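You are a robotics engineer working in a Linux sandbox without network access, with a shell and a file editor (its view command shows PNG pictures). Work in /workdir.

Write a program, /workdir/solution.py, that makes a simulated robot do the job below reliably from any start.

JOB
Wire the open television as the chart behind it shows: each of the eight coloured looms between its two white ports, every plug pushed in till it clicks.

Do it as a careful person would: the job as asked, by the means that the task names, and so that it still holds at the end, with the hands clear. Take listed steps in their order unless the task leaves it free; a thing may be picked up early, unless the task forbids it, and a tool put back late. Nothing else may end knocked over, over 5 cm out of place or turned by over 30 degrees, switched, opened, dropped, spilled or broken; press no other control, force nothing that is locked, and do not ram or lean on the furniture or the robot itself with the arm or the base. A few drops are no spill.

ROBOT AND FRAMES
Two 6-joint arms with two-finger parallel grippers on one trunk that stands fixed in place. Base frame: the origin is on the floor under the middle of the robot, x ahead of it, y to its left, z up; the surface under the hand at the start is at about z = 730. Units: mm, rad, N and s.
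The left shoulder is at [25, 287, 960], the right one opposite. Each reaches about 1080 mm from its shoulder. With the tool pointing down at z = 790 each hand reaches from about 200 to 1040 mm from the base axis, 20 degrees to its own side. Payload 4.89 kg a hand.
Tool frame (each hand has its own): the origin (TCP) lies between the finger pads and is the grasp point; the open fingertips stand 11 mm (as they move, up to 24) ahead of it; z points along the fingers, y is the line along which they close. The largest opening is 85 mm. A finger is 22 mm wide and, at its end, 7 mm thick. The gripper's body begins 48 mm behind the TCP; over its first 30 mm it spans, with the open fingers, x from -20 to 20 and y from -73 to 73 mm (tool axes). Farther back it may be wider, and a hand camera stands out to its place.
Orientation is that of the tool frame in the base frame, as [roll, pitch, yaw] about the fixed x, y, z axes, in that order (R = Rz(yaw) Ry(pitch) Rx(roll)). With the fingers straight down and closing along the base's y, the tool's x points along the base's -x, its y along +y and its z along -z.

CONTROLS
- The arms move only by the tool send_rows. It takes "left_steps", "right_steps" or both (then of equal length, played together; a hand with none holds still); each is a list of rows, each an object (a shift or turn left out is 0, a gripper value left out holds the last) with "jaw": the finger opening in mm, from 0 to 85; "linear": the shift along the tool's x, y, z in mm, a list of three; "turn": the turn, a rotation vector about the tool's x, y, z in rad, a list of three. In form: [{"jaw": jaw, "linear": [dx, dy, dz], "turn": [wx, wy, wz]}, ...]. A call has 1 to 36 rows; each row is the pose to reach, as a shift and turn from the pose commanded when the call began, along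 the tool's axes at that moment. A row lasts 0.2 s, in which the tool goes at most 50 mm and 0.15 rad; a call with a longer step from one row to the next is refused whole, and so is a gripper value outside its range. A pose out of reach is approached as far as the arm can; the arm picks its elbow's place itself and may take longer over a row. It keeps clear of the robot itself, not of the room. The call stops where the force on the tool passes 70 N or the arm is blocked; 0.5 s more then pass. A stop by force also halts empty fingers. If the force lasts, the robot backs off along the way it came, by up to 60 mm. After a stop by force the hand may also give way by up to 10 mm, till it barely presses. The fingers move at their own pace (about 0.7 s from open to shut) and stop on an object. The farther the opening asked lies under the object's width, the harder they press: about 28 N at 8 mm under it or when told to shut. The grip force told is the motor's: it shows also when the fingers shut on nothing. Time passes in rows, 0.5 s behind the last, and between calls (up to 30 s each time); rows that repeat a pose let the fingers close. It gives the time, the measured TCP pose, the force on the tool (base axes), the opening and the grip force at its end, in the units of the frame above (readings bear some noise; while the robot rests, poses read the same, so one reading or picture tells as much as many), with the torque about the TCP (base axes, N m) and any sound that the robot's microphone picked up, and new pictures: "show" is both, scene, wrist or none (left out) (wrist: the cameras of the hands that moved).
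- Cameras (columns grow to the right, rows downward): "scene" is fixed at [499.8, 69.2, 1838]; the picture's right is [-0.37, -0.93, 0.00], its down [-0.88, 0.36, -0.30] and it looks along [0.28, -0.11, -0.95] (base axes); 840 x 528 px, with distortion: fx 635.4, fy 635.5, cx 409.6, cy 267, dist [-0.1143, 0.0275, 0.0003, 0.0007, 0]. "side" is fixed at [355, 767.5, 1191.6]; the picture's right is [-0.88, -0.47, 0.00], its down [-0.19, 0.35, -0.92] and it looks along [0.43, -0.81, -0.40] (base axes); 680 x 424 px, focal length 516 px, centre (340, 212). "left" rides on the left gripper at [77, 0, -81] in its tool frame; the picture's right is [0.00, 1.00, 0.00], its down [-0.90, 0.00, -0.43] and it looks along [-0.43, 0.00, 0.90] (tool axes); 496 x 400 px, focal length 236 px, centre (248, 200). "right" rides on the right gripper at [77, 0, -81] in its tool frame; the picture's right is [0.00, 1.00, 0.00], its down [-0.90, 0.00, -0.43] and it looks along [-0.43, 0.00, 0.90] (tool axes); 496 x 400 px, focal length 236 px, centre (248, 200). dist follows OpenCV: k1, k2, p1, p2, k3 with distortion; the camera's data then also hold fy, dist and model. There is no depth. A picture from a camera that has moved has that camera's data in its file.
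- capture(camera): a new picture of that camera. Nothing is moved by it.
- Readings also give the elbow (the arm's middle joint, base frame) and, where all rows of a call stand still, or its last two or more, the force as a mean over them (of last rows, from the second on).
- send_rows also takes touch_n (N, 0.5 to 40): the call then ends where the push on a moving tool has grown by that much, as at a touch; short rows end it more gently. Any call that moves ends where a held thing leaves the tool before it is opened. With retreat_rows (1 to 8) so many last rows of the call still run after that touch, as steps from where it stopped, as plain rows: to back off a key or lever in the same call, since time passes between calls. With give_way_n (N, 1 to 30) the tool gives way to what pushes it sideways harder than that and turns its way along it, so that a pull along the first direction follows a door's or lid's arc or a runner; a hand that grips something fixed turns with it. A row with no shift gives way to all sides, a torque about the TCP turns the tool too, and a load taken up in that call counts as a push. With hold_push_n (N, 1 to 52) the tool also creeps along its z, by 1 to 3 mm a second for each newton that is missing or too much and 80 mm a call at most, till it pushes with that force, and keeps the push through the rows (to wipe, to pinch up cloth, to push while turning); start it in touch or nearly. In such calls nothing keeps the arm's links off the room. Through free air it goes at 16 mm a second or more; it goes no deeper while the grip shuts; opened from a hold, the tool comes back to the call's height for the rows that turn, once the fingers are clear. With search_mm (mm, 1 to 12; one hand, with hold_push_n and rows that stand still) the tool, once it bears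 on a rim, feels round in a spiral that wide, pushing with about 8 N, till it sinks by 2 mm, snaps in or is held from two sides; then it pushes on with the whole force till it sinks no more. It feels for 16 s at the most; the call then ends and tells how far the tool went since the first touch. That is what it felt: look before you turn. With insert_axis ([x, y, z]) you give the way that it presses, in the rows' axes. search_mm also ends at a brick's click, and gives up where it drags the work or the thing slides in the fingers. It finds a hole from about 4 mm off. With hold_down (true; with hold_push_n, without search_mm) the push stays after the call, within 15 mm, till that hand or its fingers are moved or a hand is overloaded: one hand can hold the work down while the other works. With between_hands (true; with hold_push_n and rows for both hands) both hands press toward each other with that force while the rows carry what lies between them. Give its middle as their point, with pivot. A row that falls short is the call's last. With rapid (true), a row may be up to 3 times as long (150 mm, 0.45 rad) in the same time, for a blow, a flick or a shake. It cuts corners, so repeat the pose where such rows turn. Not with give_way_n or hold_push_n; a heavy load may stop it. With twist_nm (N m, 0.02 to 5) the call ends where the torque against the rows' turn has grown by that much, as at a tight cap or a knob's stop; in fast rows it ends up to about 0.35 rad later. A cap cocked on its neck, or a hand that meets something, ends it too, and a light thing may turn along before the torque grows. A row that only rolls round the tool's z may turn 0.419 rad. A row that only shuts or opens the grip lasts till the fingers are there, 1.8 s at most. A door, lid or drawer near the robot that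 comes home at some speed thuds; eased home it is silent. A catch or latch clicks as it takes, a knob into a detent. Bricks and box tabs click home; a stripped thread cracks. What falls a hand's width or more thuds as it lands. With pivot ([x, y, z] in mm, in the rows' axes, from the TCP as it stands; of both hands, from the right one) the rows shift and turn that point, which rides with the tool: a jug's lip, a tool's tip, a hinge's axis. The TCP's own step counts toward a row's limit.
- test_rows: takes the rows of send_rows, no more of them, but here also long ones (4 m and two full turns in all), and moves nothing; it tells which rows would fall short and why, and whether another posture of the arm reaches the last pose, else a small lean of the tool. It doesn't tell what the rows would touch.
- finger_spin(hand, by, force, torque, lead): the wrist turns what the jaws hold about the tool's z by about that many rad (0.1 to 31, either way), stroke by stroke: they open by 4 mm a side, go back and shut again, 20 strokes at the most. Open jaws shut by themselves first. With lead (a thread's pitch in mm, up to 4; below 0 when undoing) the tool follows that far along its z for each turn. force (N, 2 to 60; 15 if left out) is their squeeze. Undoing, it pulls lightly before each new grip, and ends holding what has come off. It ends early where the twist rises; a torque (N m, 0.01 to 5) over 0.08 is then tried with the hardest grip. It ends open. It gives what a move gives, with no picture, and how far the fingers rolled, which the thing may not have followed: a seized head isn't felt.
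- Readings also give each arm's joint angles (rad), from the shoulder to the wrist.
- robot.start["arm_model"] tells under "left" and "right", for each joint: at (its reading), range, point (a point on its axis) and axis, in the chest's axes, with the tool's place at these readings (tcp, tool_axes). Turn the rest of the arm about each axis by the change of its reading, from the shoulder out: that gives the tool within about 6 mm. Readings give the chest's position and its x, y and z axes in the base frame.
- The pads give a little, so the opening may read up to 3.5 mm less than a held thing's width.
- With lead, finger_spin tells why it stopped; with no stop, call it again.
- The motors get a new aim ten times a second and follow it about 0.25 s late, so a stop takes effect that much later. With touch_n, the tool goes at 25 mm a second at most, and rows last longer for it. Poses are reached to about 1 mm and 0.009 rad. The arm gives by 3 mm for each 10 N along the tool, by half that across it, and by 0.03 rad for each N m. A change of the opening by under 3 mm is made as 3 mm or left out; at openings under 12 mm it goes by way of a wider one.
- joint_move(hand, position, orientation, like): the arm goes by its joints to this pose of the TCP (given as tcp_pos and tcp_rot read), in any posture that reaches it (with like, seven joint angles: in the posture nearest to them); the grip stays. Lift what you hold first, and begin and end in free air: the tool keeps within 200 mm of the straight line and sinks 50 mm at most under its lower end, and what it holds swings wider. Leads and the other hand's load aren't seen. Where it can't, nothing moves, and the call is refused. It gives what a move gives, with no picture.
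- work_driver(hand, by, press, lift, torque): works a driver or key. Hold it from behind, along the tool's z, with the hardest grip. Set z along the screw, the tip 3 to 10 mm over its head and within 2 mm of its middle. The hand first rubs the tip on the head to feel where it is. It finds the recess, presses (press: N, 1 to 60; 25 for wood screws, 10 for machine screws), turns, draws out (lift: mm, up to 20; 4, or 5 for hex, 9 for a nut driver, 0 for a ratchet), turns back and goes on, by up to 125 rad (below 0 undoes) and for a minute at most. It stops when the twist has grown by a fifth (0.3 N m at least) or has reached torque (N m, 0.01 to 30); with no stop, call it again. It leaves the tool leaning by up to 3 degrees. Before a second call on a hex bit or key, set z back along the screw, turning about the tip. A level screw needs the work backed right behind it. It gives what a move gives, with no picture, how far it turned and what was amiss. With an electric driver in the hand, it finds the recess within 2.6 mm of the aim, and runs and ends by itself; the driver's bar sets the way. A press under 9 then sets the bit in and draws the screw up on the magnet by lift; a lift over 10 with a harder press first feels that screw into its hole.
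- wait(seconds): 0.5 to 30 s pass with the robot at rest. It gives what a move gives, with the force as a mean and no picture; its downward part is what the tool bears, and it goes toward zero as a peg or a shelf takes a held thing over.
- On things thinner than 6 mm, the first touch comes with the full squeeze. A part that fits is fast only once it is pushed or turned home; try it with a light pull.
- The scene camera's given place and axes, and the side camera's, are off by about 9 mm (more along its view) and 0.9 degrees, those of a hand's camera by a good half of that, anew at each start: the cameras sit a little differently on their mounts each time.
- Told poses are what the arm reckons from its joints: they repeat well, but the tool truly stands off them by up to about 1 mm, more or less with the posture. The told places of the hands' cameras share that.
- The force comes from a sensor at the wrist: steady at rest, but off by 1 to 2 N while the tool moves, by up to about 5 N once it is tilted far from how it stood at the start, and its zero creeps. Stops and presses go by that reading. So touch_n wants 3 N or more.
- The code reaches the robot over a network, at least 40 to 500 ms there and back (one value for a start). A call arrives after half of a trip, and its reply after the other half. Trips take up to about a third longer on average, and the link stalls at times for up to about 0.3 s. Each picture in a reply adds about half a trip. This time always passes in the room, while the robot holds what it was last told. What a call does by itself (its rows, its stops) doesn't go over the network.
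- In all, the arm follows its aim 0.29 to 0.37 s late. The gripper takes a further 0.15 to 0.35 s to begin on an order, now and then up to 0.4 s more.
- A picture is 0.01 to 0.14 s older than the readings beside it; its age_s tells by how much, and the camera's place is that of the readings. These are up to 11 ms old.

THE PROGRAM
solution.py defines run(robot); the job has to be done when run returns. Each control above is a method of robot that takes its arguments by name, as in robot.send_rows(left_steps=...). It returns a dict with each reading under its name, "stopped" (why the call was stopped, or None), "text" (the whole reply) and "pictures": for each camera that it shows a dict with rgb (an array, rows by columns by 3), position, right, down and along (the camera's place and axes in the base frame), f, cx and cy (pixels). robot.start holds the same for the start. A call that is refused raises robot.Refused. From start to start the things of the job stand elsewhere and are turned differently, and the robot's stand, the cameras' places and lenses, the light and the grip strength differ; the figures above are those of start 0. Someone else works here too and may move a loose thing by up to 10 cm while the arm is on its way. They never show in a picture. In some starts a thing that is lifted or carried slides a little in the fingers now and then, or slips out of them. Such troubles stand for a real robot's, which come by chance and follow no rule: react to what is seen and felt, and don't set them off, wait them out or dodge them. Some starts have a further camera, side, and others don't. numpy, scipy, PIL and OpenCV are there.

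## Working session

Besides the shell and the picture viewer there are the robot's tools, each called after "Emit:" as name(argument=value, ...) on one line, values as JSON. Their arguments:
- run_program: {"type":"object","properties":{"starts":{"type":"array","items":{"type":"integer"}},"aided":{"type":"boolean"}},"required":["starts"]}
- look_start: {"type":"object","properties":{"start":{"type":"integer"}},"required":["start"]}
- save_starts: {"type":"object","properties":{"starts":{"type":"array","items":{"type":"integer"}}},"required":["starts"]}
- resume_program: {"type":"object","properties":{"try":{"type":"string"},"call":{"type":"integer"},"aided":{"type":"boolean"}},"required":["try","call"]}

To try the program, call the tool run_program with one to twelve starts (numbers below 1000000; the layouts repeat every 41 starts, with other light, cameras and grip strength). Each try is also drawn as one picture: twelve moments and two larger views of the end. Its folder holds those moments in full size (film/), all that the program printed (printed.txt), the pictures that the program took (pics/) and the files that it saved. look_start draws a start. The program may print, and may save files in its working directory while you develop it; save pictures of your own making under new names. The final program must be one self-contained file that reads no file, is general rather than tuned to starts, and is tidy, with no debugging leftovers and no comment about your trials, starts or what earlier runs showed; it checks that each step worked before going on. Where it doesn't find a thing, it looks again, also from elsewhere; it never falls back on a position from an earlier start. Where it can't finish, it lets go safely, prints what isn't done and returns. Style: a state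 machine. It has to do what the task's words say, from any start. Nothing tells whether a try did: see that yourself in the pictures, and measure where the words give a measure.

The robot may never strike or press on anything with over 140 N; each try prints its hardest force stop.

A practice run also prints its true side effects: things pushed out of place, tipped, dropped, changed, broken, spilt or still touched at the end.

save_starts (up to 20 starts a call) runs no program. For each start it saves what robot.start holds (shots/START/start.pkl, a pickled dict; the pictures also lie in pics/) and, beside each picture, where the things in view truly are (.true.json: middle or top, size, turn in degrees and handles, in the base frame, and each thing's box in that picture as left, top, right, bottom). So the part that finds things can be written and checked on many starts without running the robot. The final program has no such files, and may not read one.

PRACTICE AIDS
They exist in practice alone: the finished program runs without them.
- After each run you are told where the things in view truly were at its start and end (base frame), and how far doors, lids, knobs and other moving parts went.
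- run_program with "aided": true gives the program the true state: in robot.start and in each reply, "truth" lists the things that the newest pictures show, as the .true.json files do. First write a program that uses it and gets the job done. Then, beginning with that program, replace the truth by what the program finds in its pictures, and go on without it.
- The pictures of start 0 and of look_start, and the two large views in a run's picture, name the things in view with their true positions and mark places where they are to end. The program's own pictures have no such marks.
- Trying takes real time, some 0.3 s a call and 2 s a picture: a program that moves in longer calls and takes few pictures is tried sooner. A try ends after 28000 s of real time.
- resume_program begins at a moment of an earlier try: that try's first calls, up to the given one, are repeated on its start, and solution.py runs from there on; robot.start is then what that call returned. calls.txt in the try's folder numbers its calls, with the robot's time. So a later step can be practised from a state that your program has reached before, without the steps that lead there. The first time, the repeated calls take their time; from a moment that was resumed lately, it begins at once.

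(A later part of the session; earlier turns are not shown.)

```bash
cd /workdir/dev; cat parts/p7.py
```

```text
# --------------------------------------------------------------- obstacles

@lru_cache(maxsize=None)
def gripper_spheres(jaw):
    """Middles and radii: points on the fingers, balls for body and camera."""
    weights = [(np.outer((1 - u, u), np.outer((1 - v, v), (1 - w, w)))).ravel()
               for u in (0, 0.5) for v, w in ((0, 0), (1, 0), *[(i / 4, 1) for i in range(5)])]
    points = np.vstack([np.array(weights) @ piece for piece in finger_pieces(jaw)])
    balls = np.array([(0, 0, -95, 42), (0, 0, -135, 46), (0, 0, -180, 46),
                      (82, 0, -92, 34), (50, 0, -125, 28)], float)
    return np.vstack([points, balls[:, :3]]), np.r_[np.zeros(len(points)), balls[:, 3]]


def fixed_boxes():
    """The room and the set as boxes, each a frame and its half sizes.  The
    floors are sunk a little, since the fingertips work right above them."""
    x0, x1, y0, y1 = CASE
    rim = [((x0, PAN_AREA[0], y0, y1), BENCH, PAN), ((PAN_AREA[1], x1, y0, y1), BENCH, PAN),
           ((x0, x1, y0, PAN_AREA[2]), BENCH, PAN), ((x0, x1, PAN_AREA[3], y1), BENCH, PAN)]
    room = [(BENCH_AREA, 0, BENCH - 6), (CASE, BENCH, PAN - 6),
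            *[(wall, 0, 2500) for wall in (BACK_WALL, RIGHT_WALL, DOOR)]]
    for (x0, x1, y0, y1), foot, top in (*SOLIDS, *rim, *room):
        low, high = np.array([x0, y0, foot]), np.array([x1, y1, top])
        yield frame((low + high) / 2), (high - low) / 2
    chart = frame((CHART_FOOT, 0, BENCH), pitch=np.arctan(CHART_SLOPE))
    yield chart @ frame((40, 0, 165)), np.array([40, CHART_HALF + 3, 165])


class Obstacles:
    """All that a hand has to keep clear of."""

    def __init__(self, layout, apart_from=None):
        plugs = [(loom, seat) for loom in LOOMS for seat in layout.seats(loom)]
        plugs += [(plug.loom, plug.frame) for plug in layout.plugs if plug is not apart_from]
        boxes = [*fixed_boxes(), *[(place, (PLUG_NOSE, loom.width / 2, PLUG_HALF))
                                   for loom, place in plugs]]
        self.inverses = inv(np.array([place for place, _ in boxes]))
        self.halves = np.array([half for _, half in boxes], float)

    def gap(self, hand, tool, jaw):
        """How near the hand and the wrist come to anything."""
        middles, radii = gripper_spheres(round(jaw))
        middles = np.vstack([apply(tool, middles), hand.posture(tool)[3]])
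        local = self.inverses[:, :3, :3] @ middles.T + self.inverses[:, :3, 3:]
        outside = np.maximum(np.abs(local) - self.halves[..., None], 0)
        gaps = np.sqrt((outside ** 2).sum(axis=1).min(axis=0))
        return (gaps - np.r_[radii, [WRIST_RADIUS] * 3]).min()

    def cost(self, hand, tool, jaw):
        """Nothing where the hand has room; infinite where it cannot be."""
        if not hand.reaches(tool):
            return np.inf
        gap = self.gap(hand, tool, jaw)
        return np.inf if gap < 0.4 else 0.5 * max(0.0, 3 - gap)

    def passes(self, hand, waypoints, jaw, gap=0.2):
        return all(self.gap(hand, tool, jaw) >= gap for tool in hand.path(waypoints, 25))


# ------------------------------------------------------------------- grips

# Leans of the hand against a plug, with what they cost, and its rolls.
LEANS = {0: 0, 0.17: 0.25, -0.17: 0.2, 0.33: 0.8, -0.33: 0.6, 0.52: 1.5, -0.52: 1.3,
         0.72: 1.7, -0.68: 2.6, 0.92: 2.6}
ROLLS = (0, 0.1, -0.1, 0.2, -0.2, 0.35, -0.35, 0.5, -0.5, 0.65, -0.65, 0.8, -0.8)
FACES_COST, ENDS_COST = 5.0, 1.5
TIP_GAP = 1.0
RELEASE_PLAY = 6.0
PLAYS = {13: 0, 8: 0.4, 5.5: 1}


@dataclass(eq=False)
class Grip:
    """How a hand takes a piece of a loom: a plug by its sides or by its
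    ends, or a spot on the cord."""
    hand: Hand
    loom: Loom
    plug: Plug | None
    piece: np.ndarray
    tool: np.ndarray
    jaw: float
    cost: float
    by_ends: bool = False

    def __post_init__(self):
        self.width = (PLUG_NOSE - PLUG_REAR if self.by_ends
                      else self.loom.width if self.plug else CORD)
        self.take(self.tool)

    def take(self, tool):
        """Note where the piece sits in the tool.  The pads bring the sides
        of a plug in line with themselves."""
        self.held = inv(tool) @ self.piece
        if self.by_sides:
            self.held = centred(self.held)

    @property
    def by_sides(self):
        return self.plug is not None and not self.by_ends

    def holds(self):
        """Whether the opening of the shut fingers fits the piece."""
        if self.by_sides:
            return -0.9 < self.hand.jaw - self.width < 2
        return EMPTY_JAW < self.hand.jaw < self.width + 3

    def holds_askew(self):
        """Whether the fingers have shut on a plug's faces, or on the edges of
        one that lay tipped."""
        if not self.by_sides:
            return False
        tipped = abs(self.tool[:3, 1] @ self.plug.frame[:3, 1]) < 0.87
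        widest = self.width + 3 if tipped else 2 * PLUG_HALF
        return 2 * PLUG_HALF - 1.6 < self.hand.jaw < widest + 1.6

    def carrying(self, piece):
        """The tool's frame when the piece is at this one."""
        return piece @ inv(self.held)


def centred(held):
    """A plug's frame in the tool, once it lies flat between the pads."""
    across = np.array([0, np.sign(held[1, 1]), 0])
    along = held[:3, 0] * (1, 0, 1) / np.hypot(held[0, 0], held[2, 0])
    result = frame(held[:3, 3] * (1, 0, 1))
    result[:3, :3] = np.transpose([along, across, np.cross(along, across)])
    return result


def along_pads(tool):
    """The steepest way up that runs along the pads."""
    way = UP - tool[2, 1] * tool[:3, 1]
    return way / norm(way)


def tip_corners(jaw):
    return box_corners((-11, 11), (-jaw / 2 - 8, jaw / 2 + 8), (fingertip(jaw),))


def leaning(yaw, lean, roll, camera_ahead):
    """A tool frame whose fingers lean toward yaw, the camera on either side."""
    tool = tool_frame((0, 0, 0), yaw, lean, roll)
    return tool @ frame(yaw=np.pi) if camera_ahead else tool


@lru_cache(maxsize=None)
def finger_place(loom, lean, camera_ahead, lift):
    """The tool in a plug's frame: the tips lift above its underside, and as
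    far forward as leaves the port free."""
    tool = leaning(0, lean, 0, camera_ahead)
    tip = fingertip(loom.width)
    x, z = np.mgrid[-11:11.1:1.0, tip - 30:tip + 0.1:1.0]
    face = apply(tool, np.dstack([x, 0 * x, z]).reshape(-1, 3))
    rise = lift - PLUG_HALF - face[:, 2].min()
    front = face[face[:, 2] + rise < PORT_TOP - PORT_AXIS + 2, 0].max()
    return shifted(tool, (PLUG_SHOULDER - 3.2 - front, 0, rise))


def bite(plug, tool):
    """The share of a plug's sides that the pads cover, on the poorer side."""
    half = plug.loom.width / 2
    sides = np.stack(np.meshgrid(np.arange(PLUG_REAR + 1, PLUG_SHOULDER, 2), (-half, half),
                                 np.arange(0.5 - PLUG_HALF, PLUG_HALF), indexing="ij"), -1)
    x, _, z = np.moveaxis(apply(inv(tool) @ plug.frame, sides), -1, 0)
    return ((np.abs(x) < 11) & (z < fingertip(2 * half))).mean(axis=(0, 2)).min()


def over_floor(tool, jaws, floor):
    """The tool, raised so that the fingertips stay above a height."""
    lowest = min(apply(tool, tip_corners(jaw))[:, 2].min() for jaw in jaws)
    return shifted(tool, max(0.0, floor - lowest) * UP)


def cords_in_reach(layout, loom, tool, jaw, piece):
    """How many points of cords lie where the fingers come down and shut."""
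    count = 0
    for other, cord in layout.cords.items():
        if other is loom:
            cord = cord[norm(cord - piece[:3, 3], axis=1) > 36]
        local = apply(inv(tool), cord)
        count += np.sum((np.abs(local[:, 0]) < 14) & (np.abs(local[:, 1]) < jaw / 2 + 10)
                        & (local[:, 2] < fingertip(jaw) + 7))
    return count


def plug_grips(layout, plug, hands):
    """The ways to take a plug by its sides, or by its faces if it is tipped."""
    loom, obstacles = plug.loom, Obstacles(layout, plug)
    place = frame(plug.frame[:3, 3], yaw_of(plug.frame), pitch_of(plug.frame))
    floor, tilt = floor_height(*place[:2, 3]), roll_of(plug.frame)
    rolls = [(roll, 3 * abs(roll) + 12 * max(0.0, abs(tilt - roll) - 0.1), True)
             for roll in ROLLS if abs(tilt - roll) < 0.4]
    if abs(tilt) > 0.6:
        rolls.append((0, FACES_COST, False))
    for hand, lean, ahead in itertools.product(hands, LEANS, (False, True)):
        best = None
        for (roll, cost, by_sides), play in itertools.product(rolls, PLAYS):
            cost, jaw = cost + LEANS[lean] + PLAYS[play], loom.width + play
            if best and best.cost <= cost:
                continue
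            rolled, lift = place @ frame(roll=roll), -round(8 * abs(lean))
            deep = rolled @ finger_place(loom, lean, ahead, lift)
            tool = over_floor(deep, (jaw, loom.width), floor + (0 if roll else TIP_GAP))
            if cords_in_reach(layout, loom, tool, jaw, place):
                tool = over_floor(tool, (jaw,), floor + CORD + 0.6)
                cost += 0.4
            lift = round(lift + (tool - deep)[2, 3], 1)
            if lift > 12:
                continue
            tool = rolled @ finger_place(loom, lean, ahead, lift)
            if not hand.reaches(tool, -30):
                break
            if by_sides:
                cost += np.interp(bite(plug, tool), (0.1, 0.25, 0.5), (9, 1, 0), left=np.inf)
            cost += obstacles.cost(hand, tool, jaw)
            if cost < (best.cost if best else np.inf):
                best = Grip(hand, loom, plug, place, tool, jaw, cost)
        if best:
            yield best


def end_grips(layout, plug, hands):
    """The ways to take a plug by nose and rear, for one that lies against
    something.  The fingertips stay above its cord."""
    obstacles, place = Obstacles(layout, plug), frame(plug.frame[:3, 3], yaw_of(plug.frame))
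    jaw = PLUG_NOSE - PLUG_REAR + 9
    for hand, ahead in itertools.product(hands, (False, True)):
        grips = []
        for lean, aside in itertools.product((0, 0.12, -0.12), (0, 4, -4, 7, -7)):
            tool = place @ shifted(leaning(np.pi / 2, lean, 0, ahead), (0, aside, 0))
            tool = over_floor(tool, (jaw,), place[2, 3] + 0.5 - 6 * abs(lean))
            cost = (ENDS_COST + 4 * abs(lean) + 0.1 * abs(aside) + obstacles.cost(hand, tool, jaw)
                    + 3 * bool(cords_in_reach(layout, plug.loom, tool, jaw, place)))
            if np.isfinite(cost):
                grips.append(Grip(hand, plug.loom, plug, place, tool, jaw, cost, by_ends=True))
        yield from sorted(grips, key=lambda grip: grip.cost)[:1]


def cord_grips(layout, loom, hands):
    """The ways to take a cord, if need be at a slant, near a loose end."""
    cord, obstacles = layout.cords.get(loom, ()), Obstacles(layout)
    spots = [(index, 1) for index in range(len(cord) - 14, 24, -8)]
    if not layout.seats(loom):
        spots = spots[:6] + [(index, -1) for index in range(14, min(60, len(cord) - 6), 8)]
    for (index, way), hand in itertools.product(spots, hands):
        shown = layout.labels[layout.cells(cord[index - 4:index + 5])]
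        if np.mean(shown == LOOMS.index(loom)) < 0.5:
            continue
        piece = frame(cord[index], bearing_of(way * (cord[index + 5] - cord[index - 5])))
        remote = CELL * (len(cord) - index if way > 0 else index)
        grips = []
        for lean, skew, ahead in itertools.product(
                (0, 0.3, -0.3, 0.55, -0.55, 0.8, -0.8), (0, 0.4, -0.4, 0.75, -0.75), (False, True)):
            cost = 0.015 * remote + 2 * abs(lean) + 2 * abs(skew)
            if grips and cost > min(grip.cost for grip in grips):
                continue
            jaw = 13 + (22 if lean else 30) * abs(skew)
            tool = leaning(yaw_of(piece) + skew, lean, 0, ahead)
            corners = apply(tool, tip_corners(CORD))
            lowest = corners[corners[:, 2] < corners[:, 2].min() + 0.1].mean(axis=0)
            tool = shifted(tool, cord[index] - lowest + (0.3 - CORD / 2) * UP)
            cost += obstacles.cost(hand, tool, jaw)
            if np.isfinite(cost):
                cost += 3 * bool(cords_in_reach(layout, loom, tool, jaw, piece))
                grips.append(Grip(hand, loom, None, piece, tool, jaw, cost))
        yield from sorted(grips, key=lambda grip: grip.cost)[:2]
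```

```bash
cd /workdir/dev; cat parts/p8.py
```

```text
# ---------------------------------------------------------------- planning

HOVER_SHORT, HOVER_HEIGHT = 12.0, 14.0
OVER_PLUGS, OVER_PARTS = 794.0, 816.0
HANG_BEHIND, LAY_DRAG = 80.0, 28.0
STRIP = -45.0
SHIFT_COST, TRANSFER_COST, NO_PROSPECT = 5.0, 3.0, 6.0


@dataclass
class Leg:
    """A stretch of a route, as frames of the piece that is held.  While the
    loom hangs free, the hand may tilt and turn as its arm needs."""
    frames: list
    hanging: bool = False


@dataclass
class Plan:
    """Carry a piece to a port, or, without a port, put it down elsewhere."""
    grip: Grip
    legs: list
    port: Port | None
    cost: float

    def tools(self, leg):
        hand = self.grip.hand
        return [hand.eased(self.grip.carrying(piece)) for piece in leg.frames]


def hover(port):
    return shifted(port.seat(HOVER_SHORT), HOVER_HEIGHT * UP)


def at_height(piece, height):
    return frame((*piece[:2, 3], height), yaw_of(piece))


def sweep(start, goal, turn):
    """Frames from start to goal that turn by the given angle."""
    return [frame(start[:3, 3] + share * (goal - start)[:3, 3], yaw_of(start) + share * turn)
            for share in np.linspace(0, 1, int(abs(turn) / 0.7) + 2)]


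def bending(anchor, piece):
    """The angle through which a cord turns from a seated plug to a piece."""
    chord = bearing_of((piece - anchor)[:2, 3] + 15 * heading(yaw_of(anchor))[:2])
    return wrap(chord - yaw_of(anchor) - np.pi) + wrap(yaw_of(piece) - chord)


def shortfall(distances, wanted):
    return float(np.maximum(1 - np.asarray(distances) / wanted, 0).max())


class Planner:
    """Finds the cheapest next step for one loom."""

    def __init__(self, layout, loom, hands, failures=()):
        self.layout, self.loom, self.hands, self.failures = layout, loom, hands, failures
        self.anchor = next(iter(layout.seats(loom)), None)
        self.covers = list(layout.covers(loom).values())
        self.room, self.cord_room = layout.room(loom)
        self.obstacles = Obstacles(layout)
        self.lays_for, self.hardness, self.prospect = (
            lru_cache(None)(method) for method in (self.lays_for, self.hardness, self.prospect))

    def best(self, shifts_done=0, like=None):
        """With like, only grips by that grip's hand and near its piece count."""
        def usable(grips):
            grips = [grip for grip in grips if not like or distance(grip.piece, like.piece) < 30]
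            for grip in grips:
                grip.cost += self.drawback(grip)
            return grips

        layout, plugs = self.layout, self.layout.loose(self.loom)
        hands = [like.hand] if like else self.hands
        grips = usable(grip for plug in plugs for grip in plug_grips(layout, plug, hands))
        plan = self.first_feasible(self.insertions(grips))
        surcharge = 2.0 * shifts_done
        if plan is None or plan.cost > TRANSFER_COST + surcharge:
            plan = self.first_feasible(self.transfers(grips, TRANSFER_COST + surcharge), plan)
        if plan is None or plan.cost > SHIFT_COST + surcharge:
            grips += usable(grip for plug in plugs for grip in end_grips(layout, plug, hands))
            grips += usable(cord_grips(layout, self.loom, hands))
            plan = self.first_feasible(self.shifts(grips, SHIFT_COST + surcharge), plan)
        return plan

    def drawback(self, grip):
        """The cost of a grip that failed before, or that would draw most of
        the loom through under another."""
        failed = sum(0.6 + (norm(difference(old.tool, grip.tool) * (1, 1, 1, 60, 60, 60)) < 8)
                     for old in self.failures
                     if old.loom is grip.loom and distance(old.piece, grip.piece) < 15)
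        under = sum(1 - min(1, norm((point - grip.piece[:3, 3])[:2]) / self.loom.span)
                    for point in self.covers)
        return 2.0 * failed + 2.5 * under

    def first_feasible(self, options, rival=None):
        """Options are a cost, a grip, a port and a function for the legs."""
        for cost, grip, port, legs in sorted(options, key=lambda option: option[0])[:400]:
            if cost >= (rival.cost if rival else np.inf):
                break
            plan = Plan(grip, legs(), port, cost)
            if self.feasible(plan):
                return plan
        return rival

    def feasible(self, plan):
        """Whether the arm can follow without unwinding or meeting anything."""
        grip, hand = plan.grip, plan.grip.hand
        tools = [shifted(grip.tool, 10 * UP)]
        for leg in plan.legs:
            for tool in plan.tools(leg):
                turn = hand.coordinates(tool)[3] - hand.coordinates(tools[-1])[3]
                if not hand.reaches(tool, -70 if leg.hanging else 0):
                    return False
                if abs(turn) > 2.2 and not leg.hanging:
                    return False
                tools.append(tool)
        return Obstacles(self.layout, grip.plug).passes(hand, tools, grip.width)

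    def insertions(self, grips):
        for grip, port in itertools.product(grips, self.layout.open_ports(self.loom)):
            places = port.seat(1.5), port.seat(HOVER_SHORT)
            cost = grip.cost + max(self.obstacles.cost(grip.hand, grip.carrying(place),
                                                       grip.width + RELEASE_PLAY)
                                   for place in places)
            if not grip.hand.reaches(grip.carrying(hover(port))) or cost == np.inf:
                continue
            if norm(difference(port.seat(2), grip.piece)[:3] / (4.5, 2, 2)) < 1:
                yield cost - 2, grip, port, list
            elif self.anchor is not None:
                turn = bending(self.anchor, port.seat()) - bending(self.anchor, grip.piece)
                for extra, height, loop in ((0, OVER_PLUGS, 0), (0.2, OVER_PARTS, 0),
                                            (4, OVER_PARTS, -2 * np.pi * np.sign(turn))):
                    yield (cost + extra, grip, port,
                           partial(self.lead, grip, hover(port), turn + loop, height))
            else:
                cost += 2.5 * (max(map(self.hardness, self.loom.ports)) - self.hardness(port))
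                for extra, end in self.lays_for(port):
                    yield cost + extra, grip, port, partial(self.lay, grip, end, hover(port))

    def hardness(self, port):
        """The cost of the easiest grip that serves a port.  The harder port
        is best done first, while the loom is free to lie anywhere."""
        def serves(hand, lean, ahead):
            tool = port.seat(1.5) @ finger_place(self.loom, lean, ahead, 0)
            return self.obstacles.cost(hand, tool, self.loom.width + RELEASE_PLAY) < np.inf

        return min((LEANS[lean] for hand, lean, ahead
                    in itertools.product(self.hands, LEANS, (False, True))
                    if serves(hand, lean, ahead)), default=0)

    def prospect(self, x, y, yaw):
        """What it would cost to plug in the second plug from this place."""
        plug = Plug(self.loom, frame((x, y, floor_height(x, y) + PLUG_HALF), yaw), 1.0)
        planner = Planner(self.layout.supposing(plug), self.loom, self.hands)
        grips = list(plug_grips(planner.layout, plug, self.hands))
        plan = planner.first_feasible(planner.insertions(grips))
        return min(plan.cost, NO_PROSPECT - 1) if plan else NO_PROSPECT

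    def transfers(self, grips, cost):
        """Lay a free loom on the pan, where either hand can take it."""
        if self.anchor is not None:
            return
        for x, y, yaw in itertools.product((-60, -35), np.arange(-180, 181, 30),
                                           (LEFTWARD, RIGHTWARD)):
            goal = frame((x, y, PAN + PLUG_HALF + 1), yaw)
            extra = (self.landing_cost(goal, 0.97 * self.loom.span)
                     + self.resting_cost(goal) + 0.002 * abs(y))
            for grip in grips if extra < 3 else ():
                if grip.hand.reaches(grip.carrying(goal)):
                    legs = partial(self.lay, grip, shifted(goal, 15 * UP), goal)
                    yield cost + extra + grip.cost, grip, None, legs

    def overturning(self, grip, rolls):
        """A transfer in which the loom is rolled over while it hangs."""
        transfers = sorted(self.transfers([grip], 0), key=lambda option: option[0])
        for (cost, _, _, legs), roll in itertools.product(transfers, rolls):
            lift, travel, down = legs()
            frames = [shifted(piece, 18 * UP) @ frame(roll=roll) for piece in down.frames]
            plan = Plan(grip, [lift, Leg(travel.frames + frames[:1], True), Leg(frames)],
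                        None, cost)
            if all(map(grip.hand.reaches, map(grip.carrying, frames))) and self.feasible(plan):
                return plan
        return None

    def shifts(self, grips, cost):
        """Draw a piece a short way, to where its plug will lie free."""
        for grip in sorted(grips, key=lambda grip: grip.cost)[:8]:
            for extra, goal in self.resting_places(grip, grip.piece, (35, 60, 90, 120))[:12]:
                turn = wrap(yaw_of(goal) - yaw_of(grip.piece))
                height = max(grip.piece[2, 3], goal[2, 3]) + 22
                legs = partial(self.lead, grip, goal, turn, height)
                yield cost + extra + grip.cost, grip, None, legs

    def resting_places(self, grip, start, ways):
        """Where a held piece could be put down, with costs, cheapest first."""
        places = []
        ends = [inv(grip.piece) @ plug.frame for plug in self.layout.loose(self.loom)]
        end = min(ends, key=lambda end: norm(end[:2, 3]), default=frame((30, 0, 0)))
        if grip.plug or norm(end[:2, 3]) > 0.6 * self.loom.span:
            end = np.eye(4)
        rest = (PLUG_HALF if grip.plug else CORD / 2) + 1.5
        for way, angle, turn in itertools.product(ways, np.arange(0, 6.2, 0.52),
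                                                  (0, 0.6, -0.6, 1.2, -1.2)):
            x, y, _ = start[:3, 3] + way * heading(angle)
            goal = frame((x, y, floor_height(x, y) + rest), yaw_of(start) + turn)
            backward = max(0.0, -np.cos(angle - yaw_of(start)))
            cost = (self.resting_cost(goal @ end) + 0.5 * self.resting_cost(goal) + 0.8 * abs(turn)
                    + way * (0.004 + 0.02 * backward) + 2 * (goal[2, 3] < start[2, 3] - 25))
            if self.anchor is not None:
                if not 0.3 < distance(goal @ end, self.anchor) / self.loom.span < 0.85:
                    continue
                port, = self.layout.open_ports(self.loom)
                cost += 0.6 * abs(bending(self.anchor, port.seat()) - bending(self.anchor, goal))
            if self.room[self.layout.cells(goal[:3, 3])] > 12:
                places.append((cost, goal))
        places.sort(key=lambda place: place[0])
        return self.looking_ahead(places, end) if self.anchor is not None else places

    def looking_ahead(self, places, end):
        """Add to the costs of resting places that of going on from there."""
        weighed, least = [], np.inf
        for rank, (cost, goal) in enumerate(places):
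            if rank < 25 and cost < least:
                plug = goal @ end
                cost += self.prospect(*np.round(plug[:2, 3]), round(yaw_of(plug), 1))
                least = min(least, cost)
            else:
                cost += NO_PROSPECT
            weighed.append((cost, goal))
        return sorted(weighed, key=lambda place: place[0])

    def resting_cost(self, plug):
        """How badly a plug would lie here for being taken up again."""
        x, y, _ = plug[:3, 3]
        cells = self.layout.cells(apply(plug, [(-12, 0, 0), (4, 0, 0)]))
        half = self.loom.width / 2
        remote = 0 if within(PAN_AREA, x, y) else max(0, abs(y) - 350) + max(0, x - 60)
        return (5 * shortfall(self.room[cells], half + 25) + 0.03 * remote
                + 2.5 * shortfall(self.cord_room[cells], half + 12))

    def landing_cost(self, end, length, turn=0.0):
        """How well a loom lands that is laid in a line behind this frame, if
        its far plug comes to rest that far behind.  A turn of the near plug
        swings the far one aside."""
        def behind(length, aside=0.0):
            return end @ frame((-length, aside, 0))

        touch = behind(0.97 * self.loom.span + LAY_DRAG)
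        if not within(PAN_AREA, *touch[:2, 3], -5):
            return np.inf
        line = self.layout.cells([behind(way)[:3, 3] for way in np.arange(30, length, 8)])
        near_plug = self.layout.cells([behind(length - way, 8 * turn)[:3, 3]
                                       for way in (25, 35, 45)])
        landings = [behind(length + along, 12 * turn - 3 + aside) @ frame(yaw=np.pi + turn / 4)
                    for along in (-5, 5) for aside in (-6, 6)]
        return (max(map(self.resting_cost, landings))
                + 5 * shortfall(self.room[self.layout.cells(touch[:3, 3])], 20)
                + 1.5 * shortfall(self.room[line], 8)
                + 0.8 * shortfall(self.cord_room[near_plug], 6))

    def lays_for(self, port):
        """The best frames at which to end laying a loom toward a port.  The
        turn into the port bends the cord, which draws the far plug nearer."""
        options, span = [], self.loom.span
        for turn, short, beyond in itertools.product(
                np.arange(-1.75, 1.76, 0.07), (24, 36, 48), (0, 25)):
            end = frame(port.seat(short)[:3, 3] + 22 * UP, port.inward + turn)
            end = end @ frame((beyond, 0, 0))
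            x, y, _ = apply(inv(end), port.seat()[:3, 3])
            chord = span * (1 - 0.075 * turn ** 2)
            length = min(np.sqrt(chord ** 2 - y ** 2) - x, span)
            cost = 0.25 * abs(turn) + 0.008 * (short - 24) + 0.02 * beyond
            options.append((cost + self.landing_cost(end, length, turn), end))
        return sorted(options, key=lambda option: option[0])[:8]

    def lead(self, grip, goal, turn, height):
        """A low route for an end whose loom stays on the floor."""
        across = sweep(at_height(grip.piece, height), at_height(goal, height), turn)
        return [Leg([shifted(grip.piece, 12 * UP), *across, goal])]

    def lay(self, grip, end, goal):
        """Peel the loom off the floor, carry it hanging over the strip, and
        lay it down in a line behind the end frame."""
        span, start = self.loom.span, grip.piece
        drop = span - 28
        others = [plug for plug in self.layout.loose(self.loom) if plug is not grip.plug]
        tail = (others[0].frame if others else start @ frame((-span, 0, 0)))[:3, 3]
        stretch = norm((start[:3, 3] - tail)[:2])
        way = heading(bearing_of(start[:3, 3] - tail))

        def arc(foot, way, yaw, length, share):
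            reach = length - (length - HANG_BEHIND) * share ** 2
            return frame(foot + reach * way + drop * share * UP, yaw)

        lift = [shifted(start, 12 * UP)]
        lift += [arc(tail, way, yaw_of(start), max(stretch, HANG_BEHIND), share)
                 for share in (0.35, 0.7, 1)]
        foot = end @ frame((-0.97 * span - LAY_DRAG, 0, 0))
        foot = at_height(foot, PAN + PLUG_HALF)[:3, 3]
        down = [arc(foot, end[:3, 0], yaw_of(end), 0.97 * span + LAY_DRAG, share)
                for share in (1.1, 0.85, 0.6, 0.35)]
        height = OVER_PARTS + drop
        hub = frame((STRIP, np.clip(start[1, 3], -230, 230), height), yaw_of(start))
        travel = [at_height(lift[-1], height), hub, at_height(down[0], height)]
        turn = wrap(yaw_of(goal) - yaw_of(end))
        finish = sweep(end, at_height(goal, end[2, 3]), turn) + [goal]
        return [Leg(lift, True), Leg(travel, True), Leg(down + finish)]
```

```bash
cd /workdir/dev; cat parts/p9.py
```

```text
# ----------------------------------------------------------------- looking

def aimed(hand, orientation, target, angles, length):
    """The tool frame whose camera sees a target from this far, at these
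    angles forward and sideways from the fingers; and the line of sight."""
    sight = orientation[:3, :3] @ (-np.tan(angles[0]), np.tan(angles[1]), 1)
    sight /= norm(sight)
    eye = (orientation @ hand.mount)[:3, 3]
    return shifted(orientation, target - length * sight - eye), sight


def close_viewpoints(grip, obstacles):
    """Two tool frames near a grip that see its piece from different angles."""
    hand, target = grip.hand, grip.piece[:3, 3]
    upright = tool_frame(target + 80 * UP, hand.coordinates(grip.tool)[3])
    options = []
    for (cost, orientation), angles in itertools.product(
            ((0, grip.tool), (0.3, upright), (0.4, hand.eased(upright))),
            ((0.02, 0), (0.12, 0.4), (0.12, -0.4), (0.25, 0), (0.45, 0), (0.62, 0))):
        for length in (145, 165, 190, 220):
            tool, sight = aimed(hand, orientation, target, angles, length)
            if (sight[2] < -0.65 and tool[2, 3] > target[2] + 45 and hand.reaches(tool, 12)
                    and obstacles.gap(hand, tool, JAW_OPEN) > 14):
                options.append((cost + abs(angles[1]) + length / 100, sight, tool))
                break

    def drawback(pair):
        (cost, sight, _), (other_cost, other_sight, _) = pair
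        return cost + other_cost + 5 * max(0.0, 0.6 - norm(sight - other_sight))

    pair = min(itertools.combinations(options, 2), key=drawback, default=())
    return [tool for _, _, tool in pair]


# Where to look from, for each area: x, y, z and the way the camera looks.
LOOKOUTS = {
    "pan": ((0, 0, 890, AWAY),),
    "left": ((20, 410, 880, RIGHTWARD), (20, 290, 880, RIGHTWARD)),
    "right": ((20, -400, 880, LEFTWARD), (20, -290, 880, LEFTWARD)),
    "pan, closer": ((-10, 130, 870, AWAY), (-10, -130, 870, AWAY), (-30, 0, 870, TOWARD)),
    "edges": ((-110, 330, 890, AWAY), (70, 330, 890, AWAY), (-110, 0, 890, AWAY),
              (-110, -330, 890, AWAY), (70, -330, 890, AWAY)),
}
PORT_LOOKOUTS = ((-35, -150, 850, AWAY), (-35, -50, 850, AWAY), (75, -60, 850, AWAY),
                 (75, 65, 850, AWAY), (-35, 50, 850, AWAY), (-35, 150, 850, AWAY))
# For the left hand, mirrored for the right: x, y, z, yaw and lean.
CALIBRATION_POSES = ((-20, 90, 960, -0.26, 0.17), (-60, 120, 890, -1.4, 0),
                     (-30, 150, 860, -2.44, 0), (-50, 110, 870, 1.05, 0),
                     (-10, 130, 860, 0, 0.35))
# In the base frame.
SEARCH_SPOTS = ((660, 20, 1030), (600, -100, 1080), (660, 200, 1060), (560, 60, 1120))
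SEARCH_AREA = (400, 1200, -750, 550)
PARKING = (400, 340, 1060)


# ------------------------------------------------------- the state machine

class State(Enum):
    FIND_SET = auto()
    CALIBRATE = auto()
    SURVEY = auto()
    PLAN = auto()
    INSPECT = auto()
    GRASP = auto()
    CARRY = auto()
    ALIGN = auto()
    INSERT = auto()
    PUT_DOWN = auto()
    TURN_OVER = auto()
    RELEASE = auto()
    VERIFY = auto()
    FINISH = auto()


MOST_ATTEMPTS = 20
# For each attempt at a port: the push and the width of the search.
PUSHES = ((22, 2.5), (26, 4), (34, 4))
GIVE = 0.42  # of the arm, in mm for each N
CRUISE = 850.0


class Wiring:
    """Each state is the method of its name and returns the next state."""

    def __init__(self, robot):
        self.hands = [Hand(robot, "left"), Hand(robot, "right")]
        self.hand = self.hands[0]
        self.layout = Layout()
        self.stale = ["right", "pan", "left"]
        self.plan_made = self.holding = None
        self.failures, self.twists = [], {}
        self.attempts, self.shifts = Counter(), Counter()
        self.calibrations = self.searches = self.checks = 0
        self.doubts = self.pushes = self.upsets = 0

    def step(self, state):
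        """A state that is broken off is followed by a fresh look."""
        try:
            return getattr(self, state.name.lower())()
        except (self.hand.robot.Refused, ValueError) as error:
            print(f"{state.name} was broken off: {error}")
        self.upsets += 1
        if state is State.FINISH:
            return None
        if self.upsets > 3 or state in (State.FIND_SET, State.CALIBRATE):
            return State.FINISH
        self.stale = ["pan", "left", "right"]
        return State.PUT_DOWN if self.holding else State.SURVEY

    # Moving an empty hand

    def park(self, hand):
        spot = tool_frame(np.multiply(PARKING, (1, hand.sign, 1)))
        self.steer(hand, hand.base_to_tv @ spot, JAW_OPEN)

    def travel(self, hand, goal, jaw=JAW_OPEN):
        """Only one hand is over the bench at a time."""
        if hand is not self.hand:
            self.park(self.hand)
        self.hand = hand
        return self.steer(hand, goal, jaw)

    def steer(self, hand, goal, jaw):
        """Take the shortest of three ways that is clear."""
        def raised(tool):
            return shifted(tool, max(0.0, CRUISE - tool[2, 3]) * UP)

        def in_the_open(tool):
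            x, y, z, yaw = hand.coordinates(tool)[:4]
            return tool_frame((min(x, -20), max(y, -360), max(z, CRUISE + 30)), yaw)

        here, obstacles = hand.tool, Obstacles(self.layout)
        widest = max(jaw, hand.jaw)
        gap = min(12.0, *(obstacles.gap(hand, tool, widest) - 1 for tool in (here, goal)))
        for way in ([], [raised(here), raised(goal)],
                    [raised(here), in_the_open(here), in_the_open(goal), raised(goal)]):
            if obstacles.passes(hand, [here, *way, goal], widest, gap):
                break
        return hand.move(*way, goal, jaw=jaw, hold=1)

    def look_from(self, x, y, z, yaw):
        """A picture by the hand that is best placed to take it."""
        tool = tool_frame((x, y, z), yaw)
        hand = min(self.hands, key=lambda hand: (
            not hand.reaches(tool), hand.sign * y < -200, hand is not self.hand))
        self.travel(hand, hand.eased(tool))
        return hand.look()

    # Getting ready

    def find_set(self):
        left, right = self.hands
        right.move(tool_frame(np.multiply(PARKING, (1, -1, 1))), jaw=JAW_OPEN)
        for spot in SEARCH_SPOTS:
            left.move(tool_frame(spot), jaw=JAW_OPEN, hold=1)
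            place, share = find_boards(left.look(), SEARCH_AREA,
                                       np.radians(np.arange(-20, 21, 2)))
            if share > 0.35:
                for hand in self.hands:
                    hand.base_to_tv, hand.surroundings = inv(place), Obstacles(self.layout)
                return State.CALIBRATE
        print("The television was not found.")
        return State.FINISH

    def calibrate(self):
        """A poor fit is tried again with pictures from a little higher up."""
        views = []
        for hand in self.hands:
            hand.mount = hand.told_mount
            for x, y, z, yaw, lean in CALIBRATION_POSES:
                position = (x, hand.sign * y, z + 12 * self.calibrations)
                self.travel(hand, tool_frame(position, hand.sign * yaw, lean))
                views.append(hand.look())
        if calibrate(self.hands, views) > 0.6 - 0.08 * self.calibrations:
            for hand in self.hands:
                balance_white(hand, [view for view in views if view.hand is hand])
            return State.SURVEY
        self.calibrations += 1
        if self.calibrations < 3:
            return State.CALIBRATE
        print("The cameras could not be calibrated.")
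        return State.FINISH

    # Choosing

    def survey(self):
        for area in dict.fromkeys(self.stale):
            for lookout in LOOKOUTS[area]:
                self.layout.update(Colours(self.look_from(*lookout)))
        self.stale = []
        return State.PLAN

    def ranking(self):
        """The unwired looms: one that is begun first, then in their best
        order, but each after those that lie on it."""
        layout, order = self.layout, []

        def enter(loom, waiting):
            if loom not in order and loom not in waiting:
                for upper in [] if layout.seats(loom) else layout.covers(loom):
                    enter(upper, waiting + [loom])
                order.append(loom)

        unwired = filter(layout.open_ports, LOOMS)
        for loom in sorted(unwired, key=lambda loom: not layout.seats(loom)):
            enter(loom, [])
        return [loom for loom in order if self.attempts[loom] < MOST_ATTEMPTS]

    def planner(self, loom):
        return Planner(self.layout, loom, self.hands, self.failures)

    def plan(self):
        self.layout.trace_cords()
        looms = self.ranking()
        if not looms:
            return State.VERIFY
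        for loom in looms:
            if not self.layout.loose(loom) and self.searches < 2:
                break
            self.plan_made = self.planner(loom).best(self.shifts[loom])
            if self.plan_made:
                self.attempts[loom] += 1
                return State.INSPECT
        self.searches += 1
        self.stale = ["pan, closer"] if self.searches == 1 else list(LOOKOUTS)
        return State.SURVEY if self.searches < 4 else State.VERIFY

    def inspect(self):
        """Look at the chosen piece from close by, and plan its grip anew.
        If that turns out much harder, all ways are weighed once more."""
        grip, expected = self.plan_made.grip, self.plan_made.cost
        pictures = []
        for tool in close_viewpoints(grip, Obstacles(self.layout)):
            self.travel(grip.hand, tool)
            pictures.append(Colours(grip.hand.look()))
        for colours in sorted(pictures, key=lambda colours: colours.view.camera[2, 2]):
            self.layout.update(colours)
        plug = grip.plug and pictures and measure_plug(pictures, grip.loom, grip.piece)
        if plug:
            self.layout.add(plug)
        self.layout.trace_cords()
        if pictures and (plug or not grip.plug):
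            self.plan_made = self.planner(grip.loom).best(self.shifts[grip.loom], grip)
            if self.plan_made and self.plan_made.grip.plug in (plug, None):
                self.doubts = (self.doubts + 1) % 3 if self.plan_made.cost > expected + 3 else 0
                return State.PLAN if self.doubts else State.GRASP
        return self.setback(grip)

    def setback(self, grip):
        self.failures.append(grip)
        self.stale.append(area_of(grip.piece))
        return State.SURVEY

    # Handling

    def grasp(self):
        grip = self.plan_made.grip
        hand, up = grip.hand, along_pads(grip.tool)
        self.travel(hand, shifted(grip.tool, 40 * up), grip.jaw)
        hand.move(shifted(grip.tool, 10 * up), hold=1, touch_n=6)
        hand.move(grip.tool, touch_n=4, hold=1)
        if (hand.tool[2, 3] < grip.tool[2, 3] + 2
                or grip.by_sides and bite(grip.plug, hand.tool) > 0.3):
            hand.set_jaw(0)
            grip.take(hand.tool)
            self.holding, self.pushes = grip, 0
            self.stale = ["pan", area_of(grip.piece)]
            if grip.holds_askew():
                return State.TURN_OVER
            if grip.holds():
                if grip.by_sides:
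                    self.measure_held(hand.look(), grip)
                return State.CARRY if self.plan_made.legs else State.INSERT
        self.let_go()
        return self.setback(grip)

    @staticmethod
    def measure_held(view, grip):
        """Find where the plug sits in the fingers.  One picture tells little
        about depth, so small changes along the line of sight are ignored."""
        colours, expected = Colours(view), view.tool @ grip.held
        firm, firm_met = fit_plug([colours], grip.loom, expected,
                                  [0.5, 0.4, 0.4, 0.01, 0.015, 0.015], (2, 1.5, 1.5), True)
        slid, slid_met = fit_plug([colours], grip.loom, expected,
                                  [3, 0.4, 3, 0.05, 0.15, 0.015], (6, 4, 3, 2, 1.5, 1.5), True)
        plug = slid if slid_met > firm_met + 0.2 else firm
        sight = (expected - view.camera)[:3, 3]
        sight /= norm(sight)
        depth = np.clip((plug - expected)[:3, 3] @ sight, -6, 6)
        grip.held = inv(view.tool) @ shifted(plug, -depth * sight)

    def carry(self):
        plan = self.plan_made
        grip, hand = plan.grip, plan.grip.hand
        self.layout.forget(grip.loom)
        for leg in plan.legs:
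            tools, options = plan.tools(leg), {} if leg.hanging else {"touch_n": 9}
            hand.move(*tools, step=32, hold=2, **options)
            if not grip.holds():
                self.stale = ["pan", "left", "right"]
                return State.PUT_DOWN
            if hand.stopped and norm(difference(hand.tool, tools[-1])[:3]) > 12:
                return State.PUT_DOWN
        return State.ALIGN if plan.port else State.RELEASE

    def align(self):
        """See the plug and its port in one picture, and bring them in line."""
        grip, port = self.plan_made.grip, self.plan_made.port
        hand = grip.hand
        view = hand.look()
        self.measure_held(view, grip)
        view.cover(plug_corners(grip.loom, view.tool @ grip.held, 1))
        for loom in LOOMS:
            for seat in self.layout.seats(loom):
                view.cover(plug_corners(loom, shifted(seat, -7 * seat[:3, 0]), 1))
        register(view, [0.7] * 3 + [0.003] * 3, (2, 1.5, 1.5), 230)
        grip.held = view.correction @ grip.held
        home = grip.carrying(port.seat(1))
        if not hand.reaches(home, 0) or Obstacles(self.layout).gap(hand, home, grip.width) <= 0:
            return State.PUT_DOWN
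        if not hand.move(grip.carrying(port.seat(HOVER_SHORT - 1)), hold=1, touch_n=6):
            return State.PUT_DOWN
        hand.move(grip.carrying(port.seat(8.5)), hold=1)
        return State.INSERT

    def insert(self):
        """Push till it clicks: straight at first, then feeling for the mouth,
        and harder at each new attempt."""
        grip, port = self.plan_made.grip, self.plan_made.port
        hand, (push, search) = grip.hand, PUSHES[self.pushes]
        hand.heard.discard("snap")
        if grip.holds():
            hand.move(grip.carrying(port.seat(-GIVE * push)), step=push / 32, hold=1, touch_n=push)
        in_line = norm(difference(port.seat(), hand.tool @ grip.held)[1:3]) < 4.5
        if grip.holds() and in_line and "snap" not in hand.heard:
            hand.send([{}] * 3, hold_push_n=push, search_mm=search,
                      insert_axis=(heading(port.inward) @ hand.tool[:3, :3]).tolist(),
                      pivot=apply(grip.held, (PLUG_NOSE - 0.5, 0, 0)).tolist())
        if "snap" in hand.heard:
            self.layout.forget(grip.loom)
            self.layout.seated.add(port)
            self.searches = 0
            return State.RELEASE
        self.withdraw(grip, port)
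        self.pushes += 1
        again = grip.holds() and in_line and self.pushes < len(PUSHES)
        return State.ALIGN if again else State.PUT_DOWN

    @staticmethod
    def withdraw(grip, port):
        """Straight out of the port, or up if the plug has slid over it."""
        hand, clear = grip.hand, grip.carrying(port.seat(HOVER_SHORT))
        if difference(port.seat(), hand.tool @ grip.held)[0] > 12:
            hand.move(shifted(hand.tool, 30 * UP))
        else:
            for _ in range(3):
                if distance(hand.tool, clear) > 2:
                    hand.move(clear, step=3, hold=1, touch_n=40)
        hand.move(grip.carrying(hover(port)), hold=1, touch_n=20)

    def put_down(self):
        """Lay what is held on a free spot nearby, to take it up afresh."""
        self.failures.append(self.plan_made.grip)
        if self.plan_made.grip.hand.jaw > EMPTY_JAW:
            self.lower((0,))
        return State.RELEASE

    def turn_over(self):
        """A plug that is held askew is let go nearly flat.  Its cord may
        twist it back, so each attempt goes the other way round."""
        grip = self.plan_made.grip
        last = self.twists.get(grip.loom, np.copysign(0.95, roll_of(grip.plug.frame)))
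        self.twists[grip.loom] = -last
        self.failures.append(grip)
        grip.width = grip.hand.jaw
        plan = self.planner(grip.loom).overturning(grip, (-last, last))
        if plan:
            self.plan_made = plan
            return State.CARRY
        self.lower((-last, last, 0))
        return State.RELEASE

    def lower(self, rolls):
        """Bring what is held to the floor, with the first roll that has room."""
        grip = self.plan_made.grip
        hand, planner = grip.hand, self.planner(grip.loom)
        self.layout.forget(grip.loom)
        jaw, start = hand.jaw + RELEASE_PLAY, hand.tool @ grip.held
        places = planner.resting_places(grip, start, (0, 25, 50, 80))[:40]
        for roll, (_, goal) in itertools.product(rolls, places):
            tool = over_floor(grip.carrying(goal @ frame(roll=roll)), (jaw,),
                              floor_height(*goal[:2, 3]) + TIP_GAP)
            way = [shifted(end, (max(start[2, 3] + 10, goal[2, 3] + 25) - piece[2, 3]) * UP)
                   for end, piece in ((hand.tool, start), (tool, goal))]
            if hand.reaches(tool) and planner.obstacles.passes(hand, [*way, tool], jaw):
                hand.move(*way, touch_n=15)
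                hand.move(tool, touch_n=8)
                return

    def release(self):
        plan = self.plan_made
        self.let_go()
        self.shifts[plan.grip.loom] += plan.port is None
        return State.VERIFY if "pop" in plan.grip.hand.heard else State.SURVEY

    def let_go(self):
        """Open the fingers a little, if they are shut, and draw them clear."""
        hand = self.hand
        if self.holding:
            hand.set_jaw(max(hand.jaw + RELEASE_PLAY, 12))
            self.holding = None
        hand.move(shifted(hand.tool, 45 * along_pads(hand.tool)), step=25)

    # Ending

    def verify(self):
        """See that every plug which has clicked still sits in its port."""
        pictures = [Colours(self.look_from(*lookout)) for lookout in PORT_LOOKOUTS]
        for hand in self.hands:
            hand.heard.clear()
        loosened = [port for loom in LOOMS for port in loom.ports
                    if port in self.layout.seated and stands_out(pictures, loom, port) > 2.2]
        self.layout.seated -= set(loosened)
        self.checks += bool(loosened)
        self.stale.append("pan")
        work_left = self.ranking() and self.searches < 4 and self.checks < 8
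        return State.SURVEY if work_left else State.FINISH

    def finish(self):
        for loom in LOOMS:
            for port in self.layout.open_ports(loom):
                print(f"Not done: the {loom.name} loom is not plugged into {port.name}.")
        if self.holding:
            self.lower((0,))
            self.let_go()
        self.park(self.hand)


def area_of(piece):
    x, y, _ = piece[:3, 3]
    return "pan" if within(CASE, x, y) else "left" if y > 0 else "right"


def run(robot):
    wiring, state = Wiring(robot), State.FIND_SET
    while state:
        state = wiring.step(state)
```

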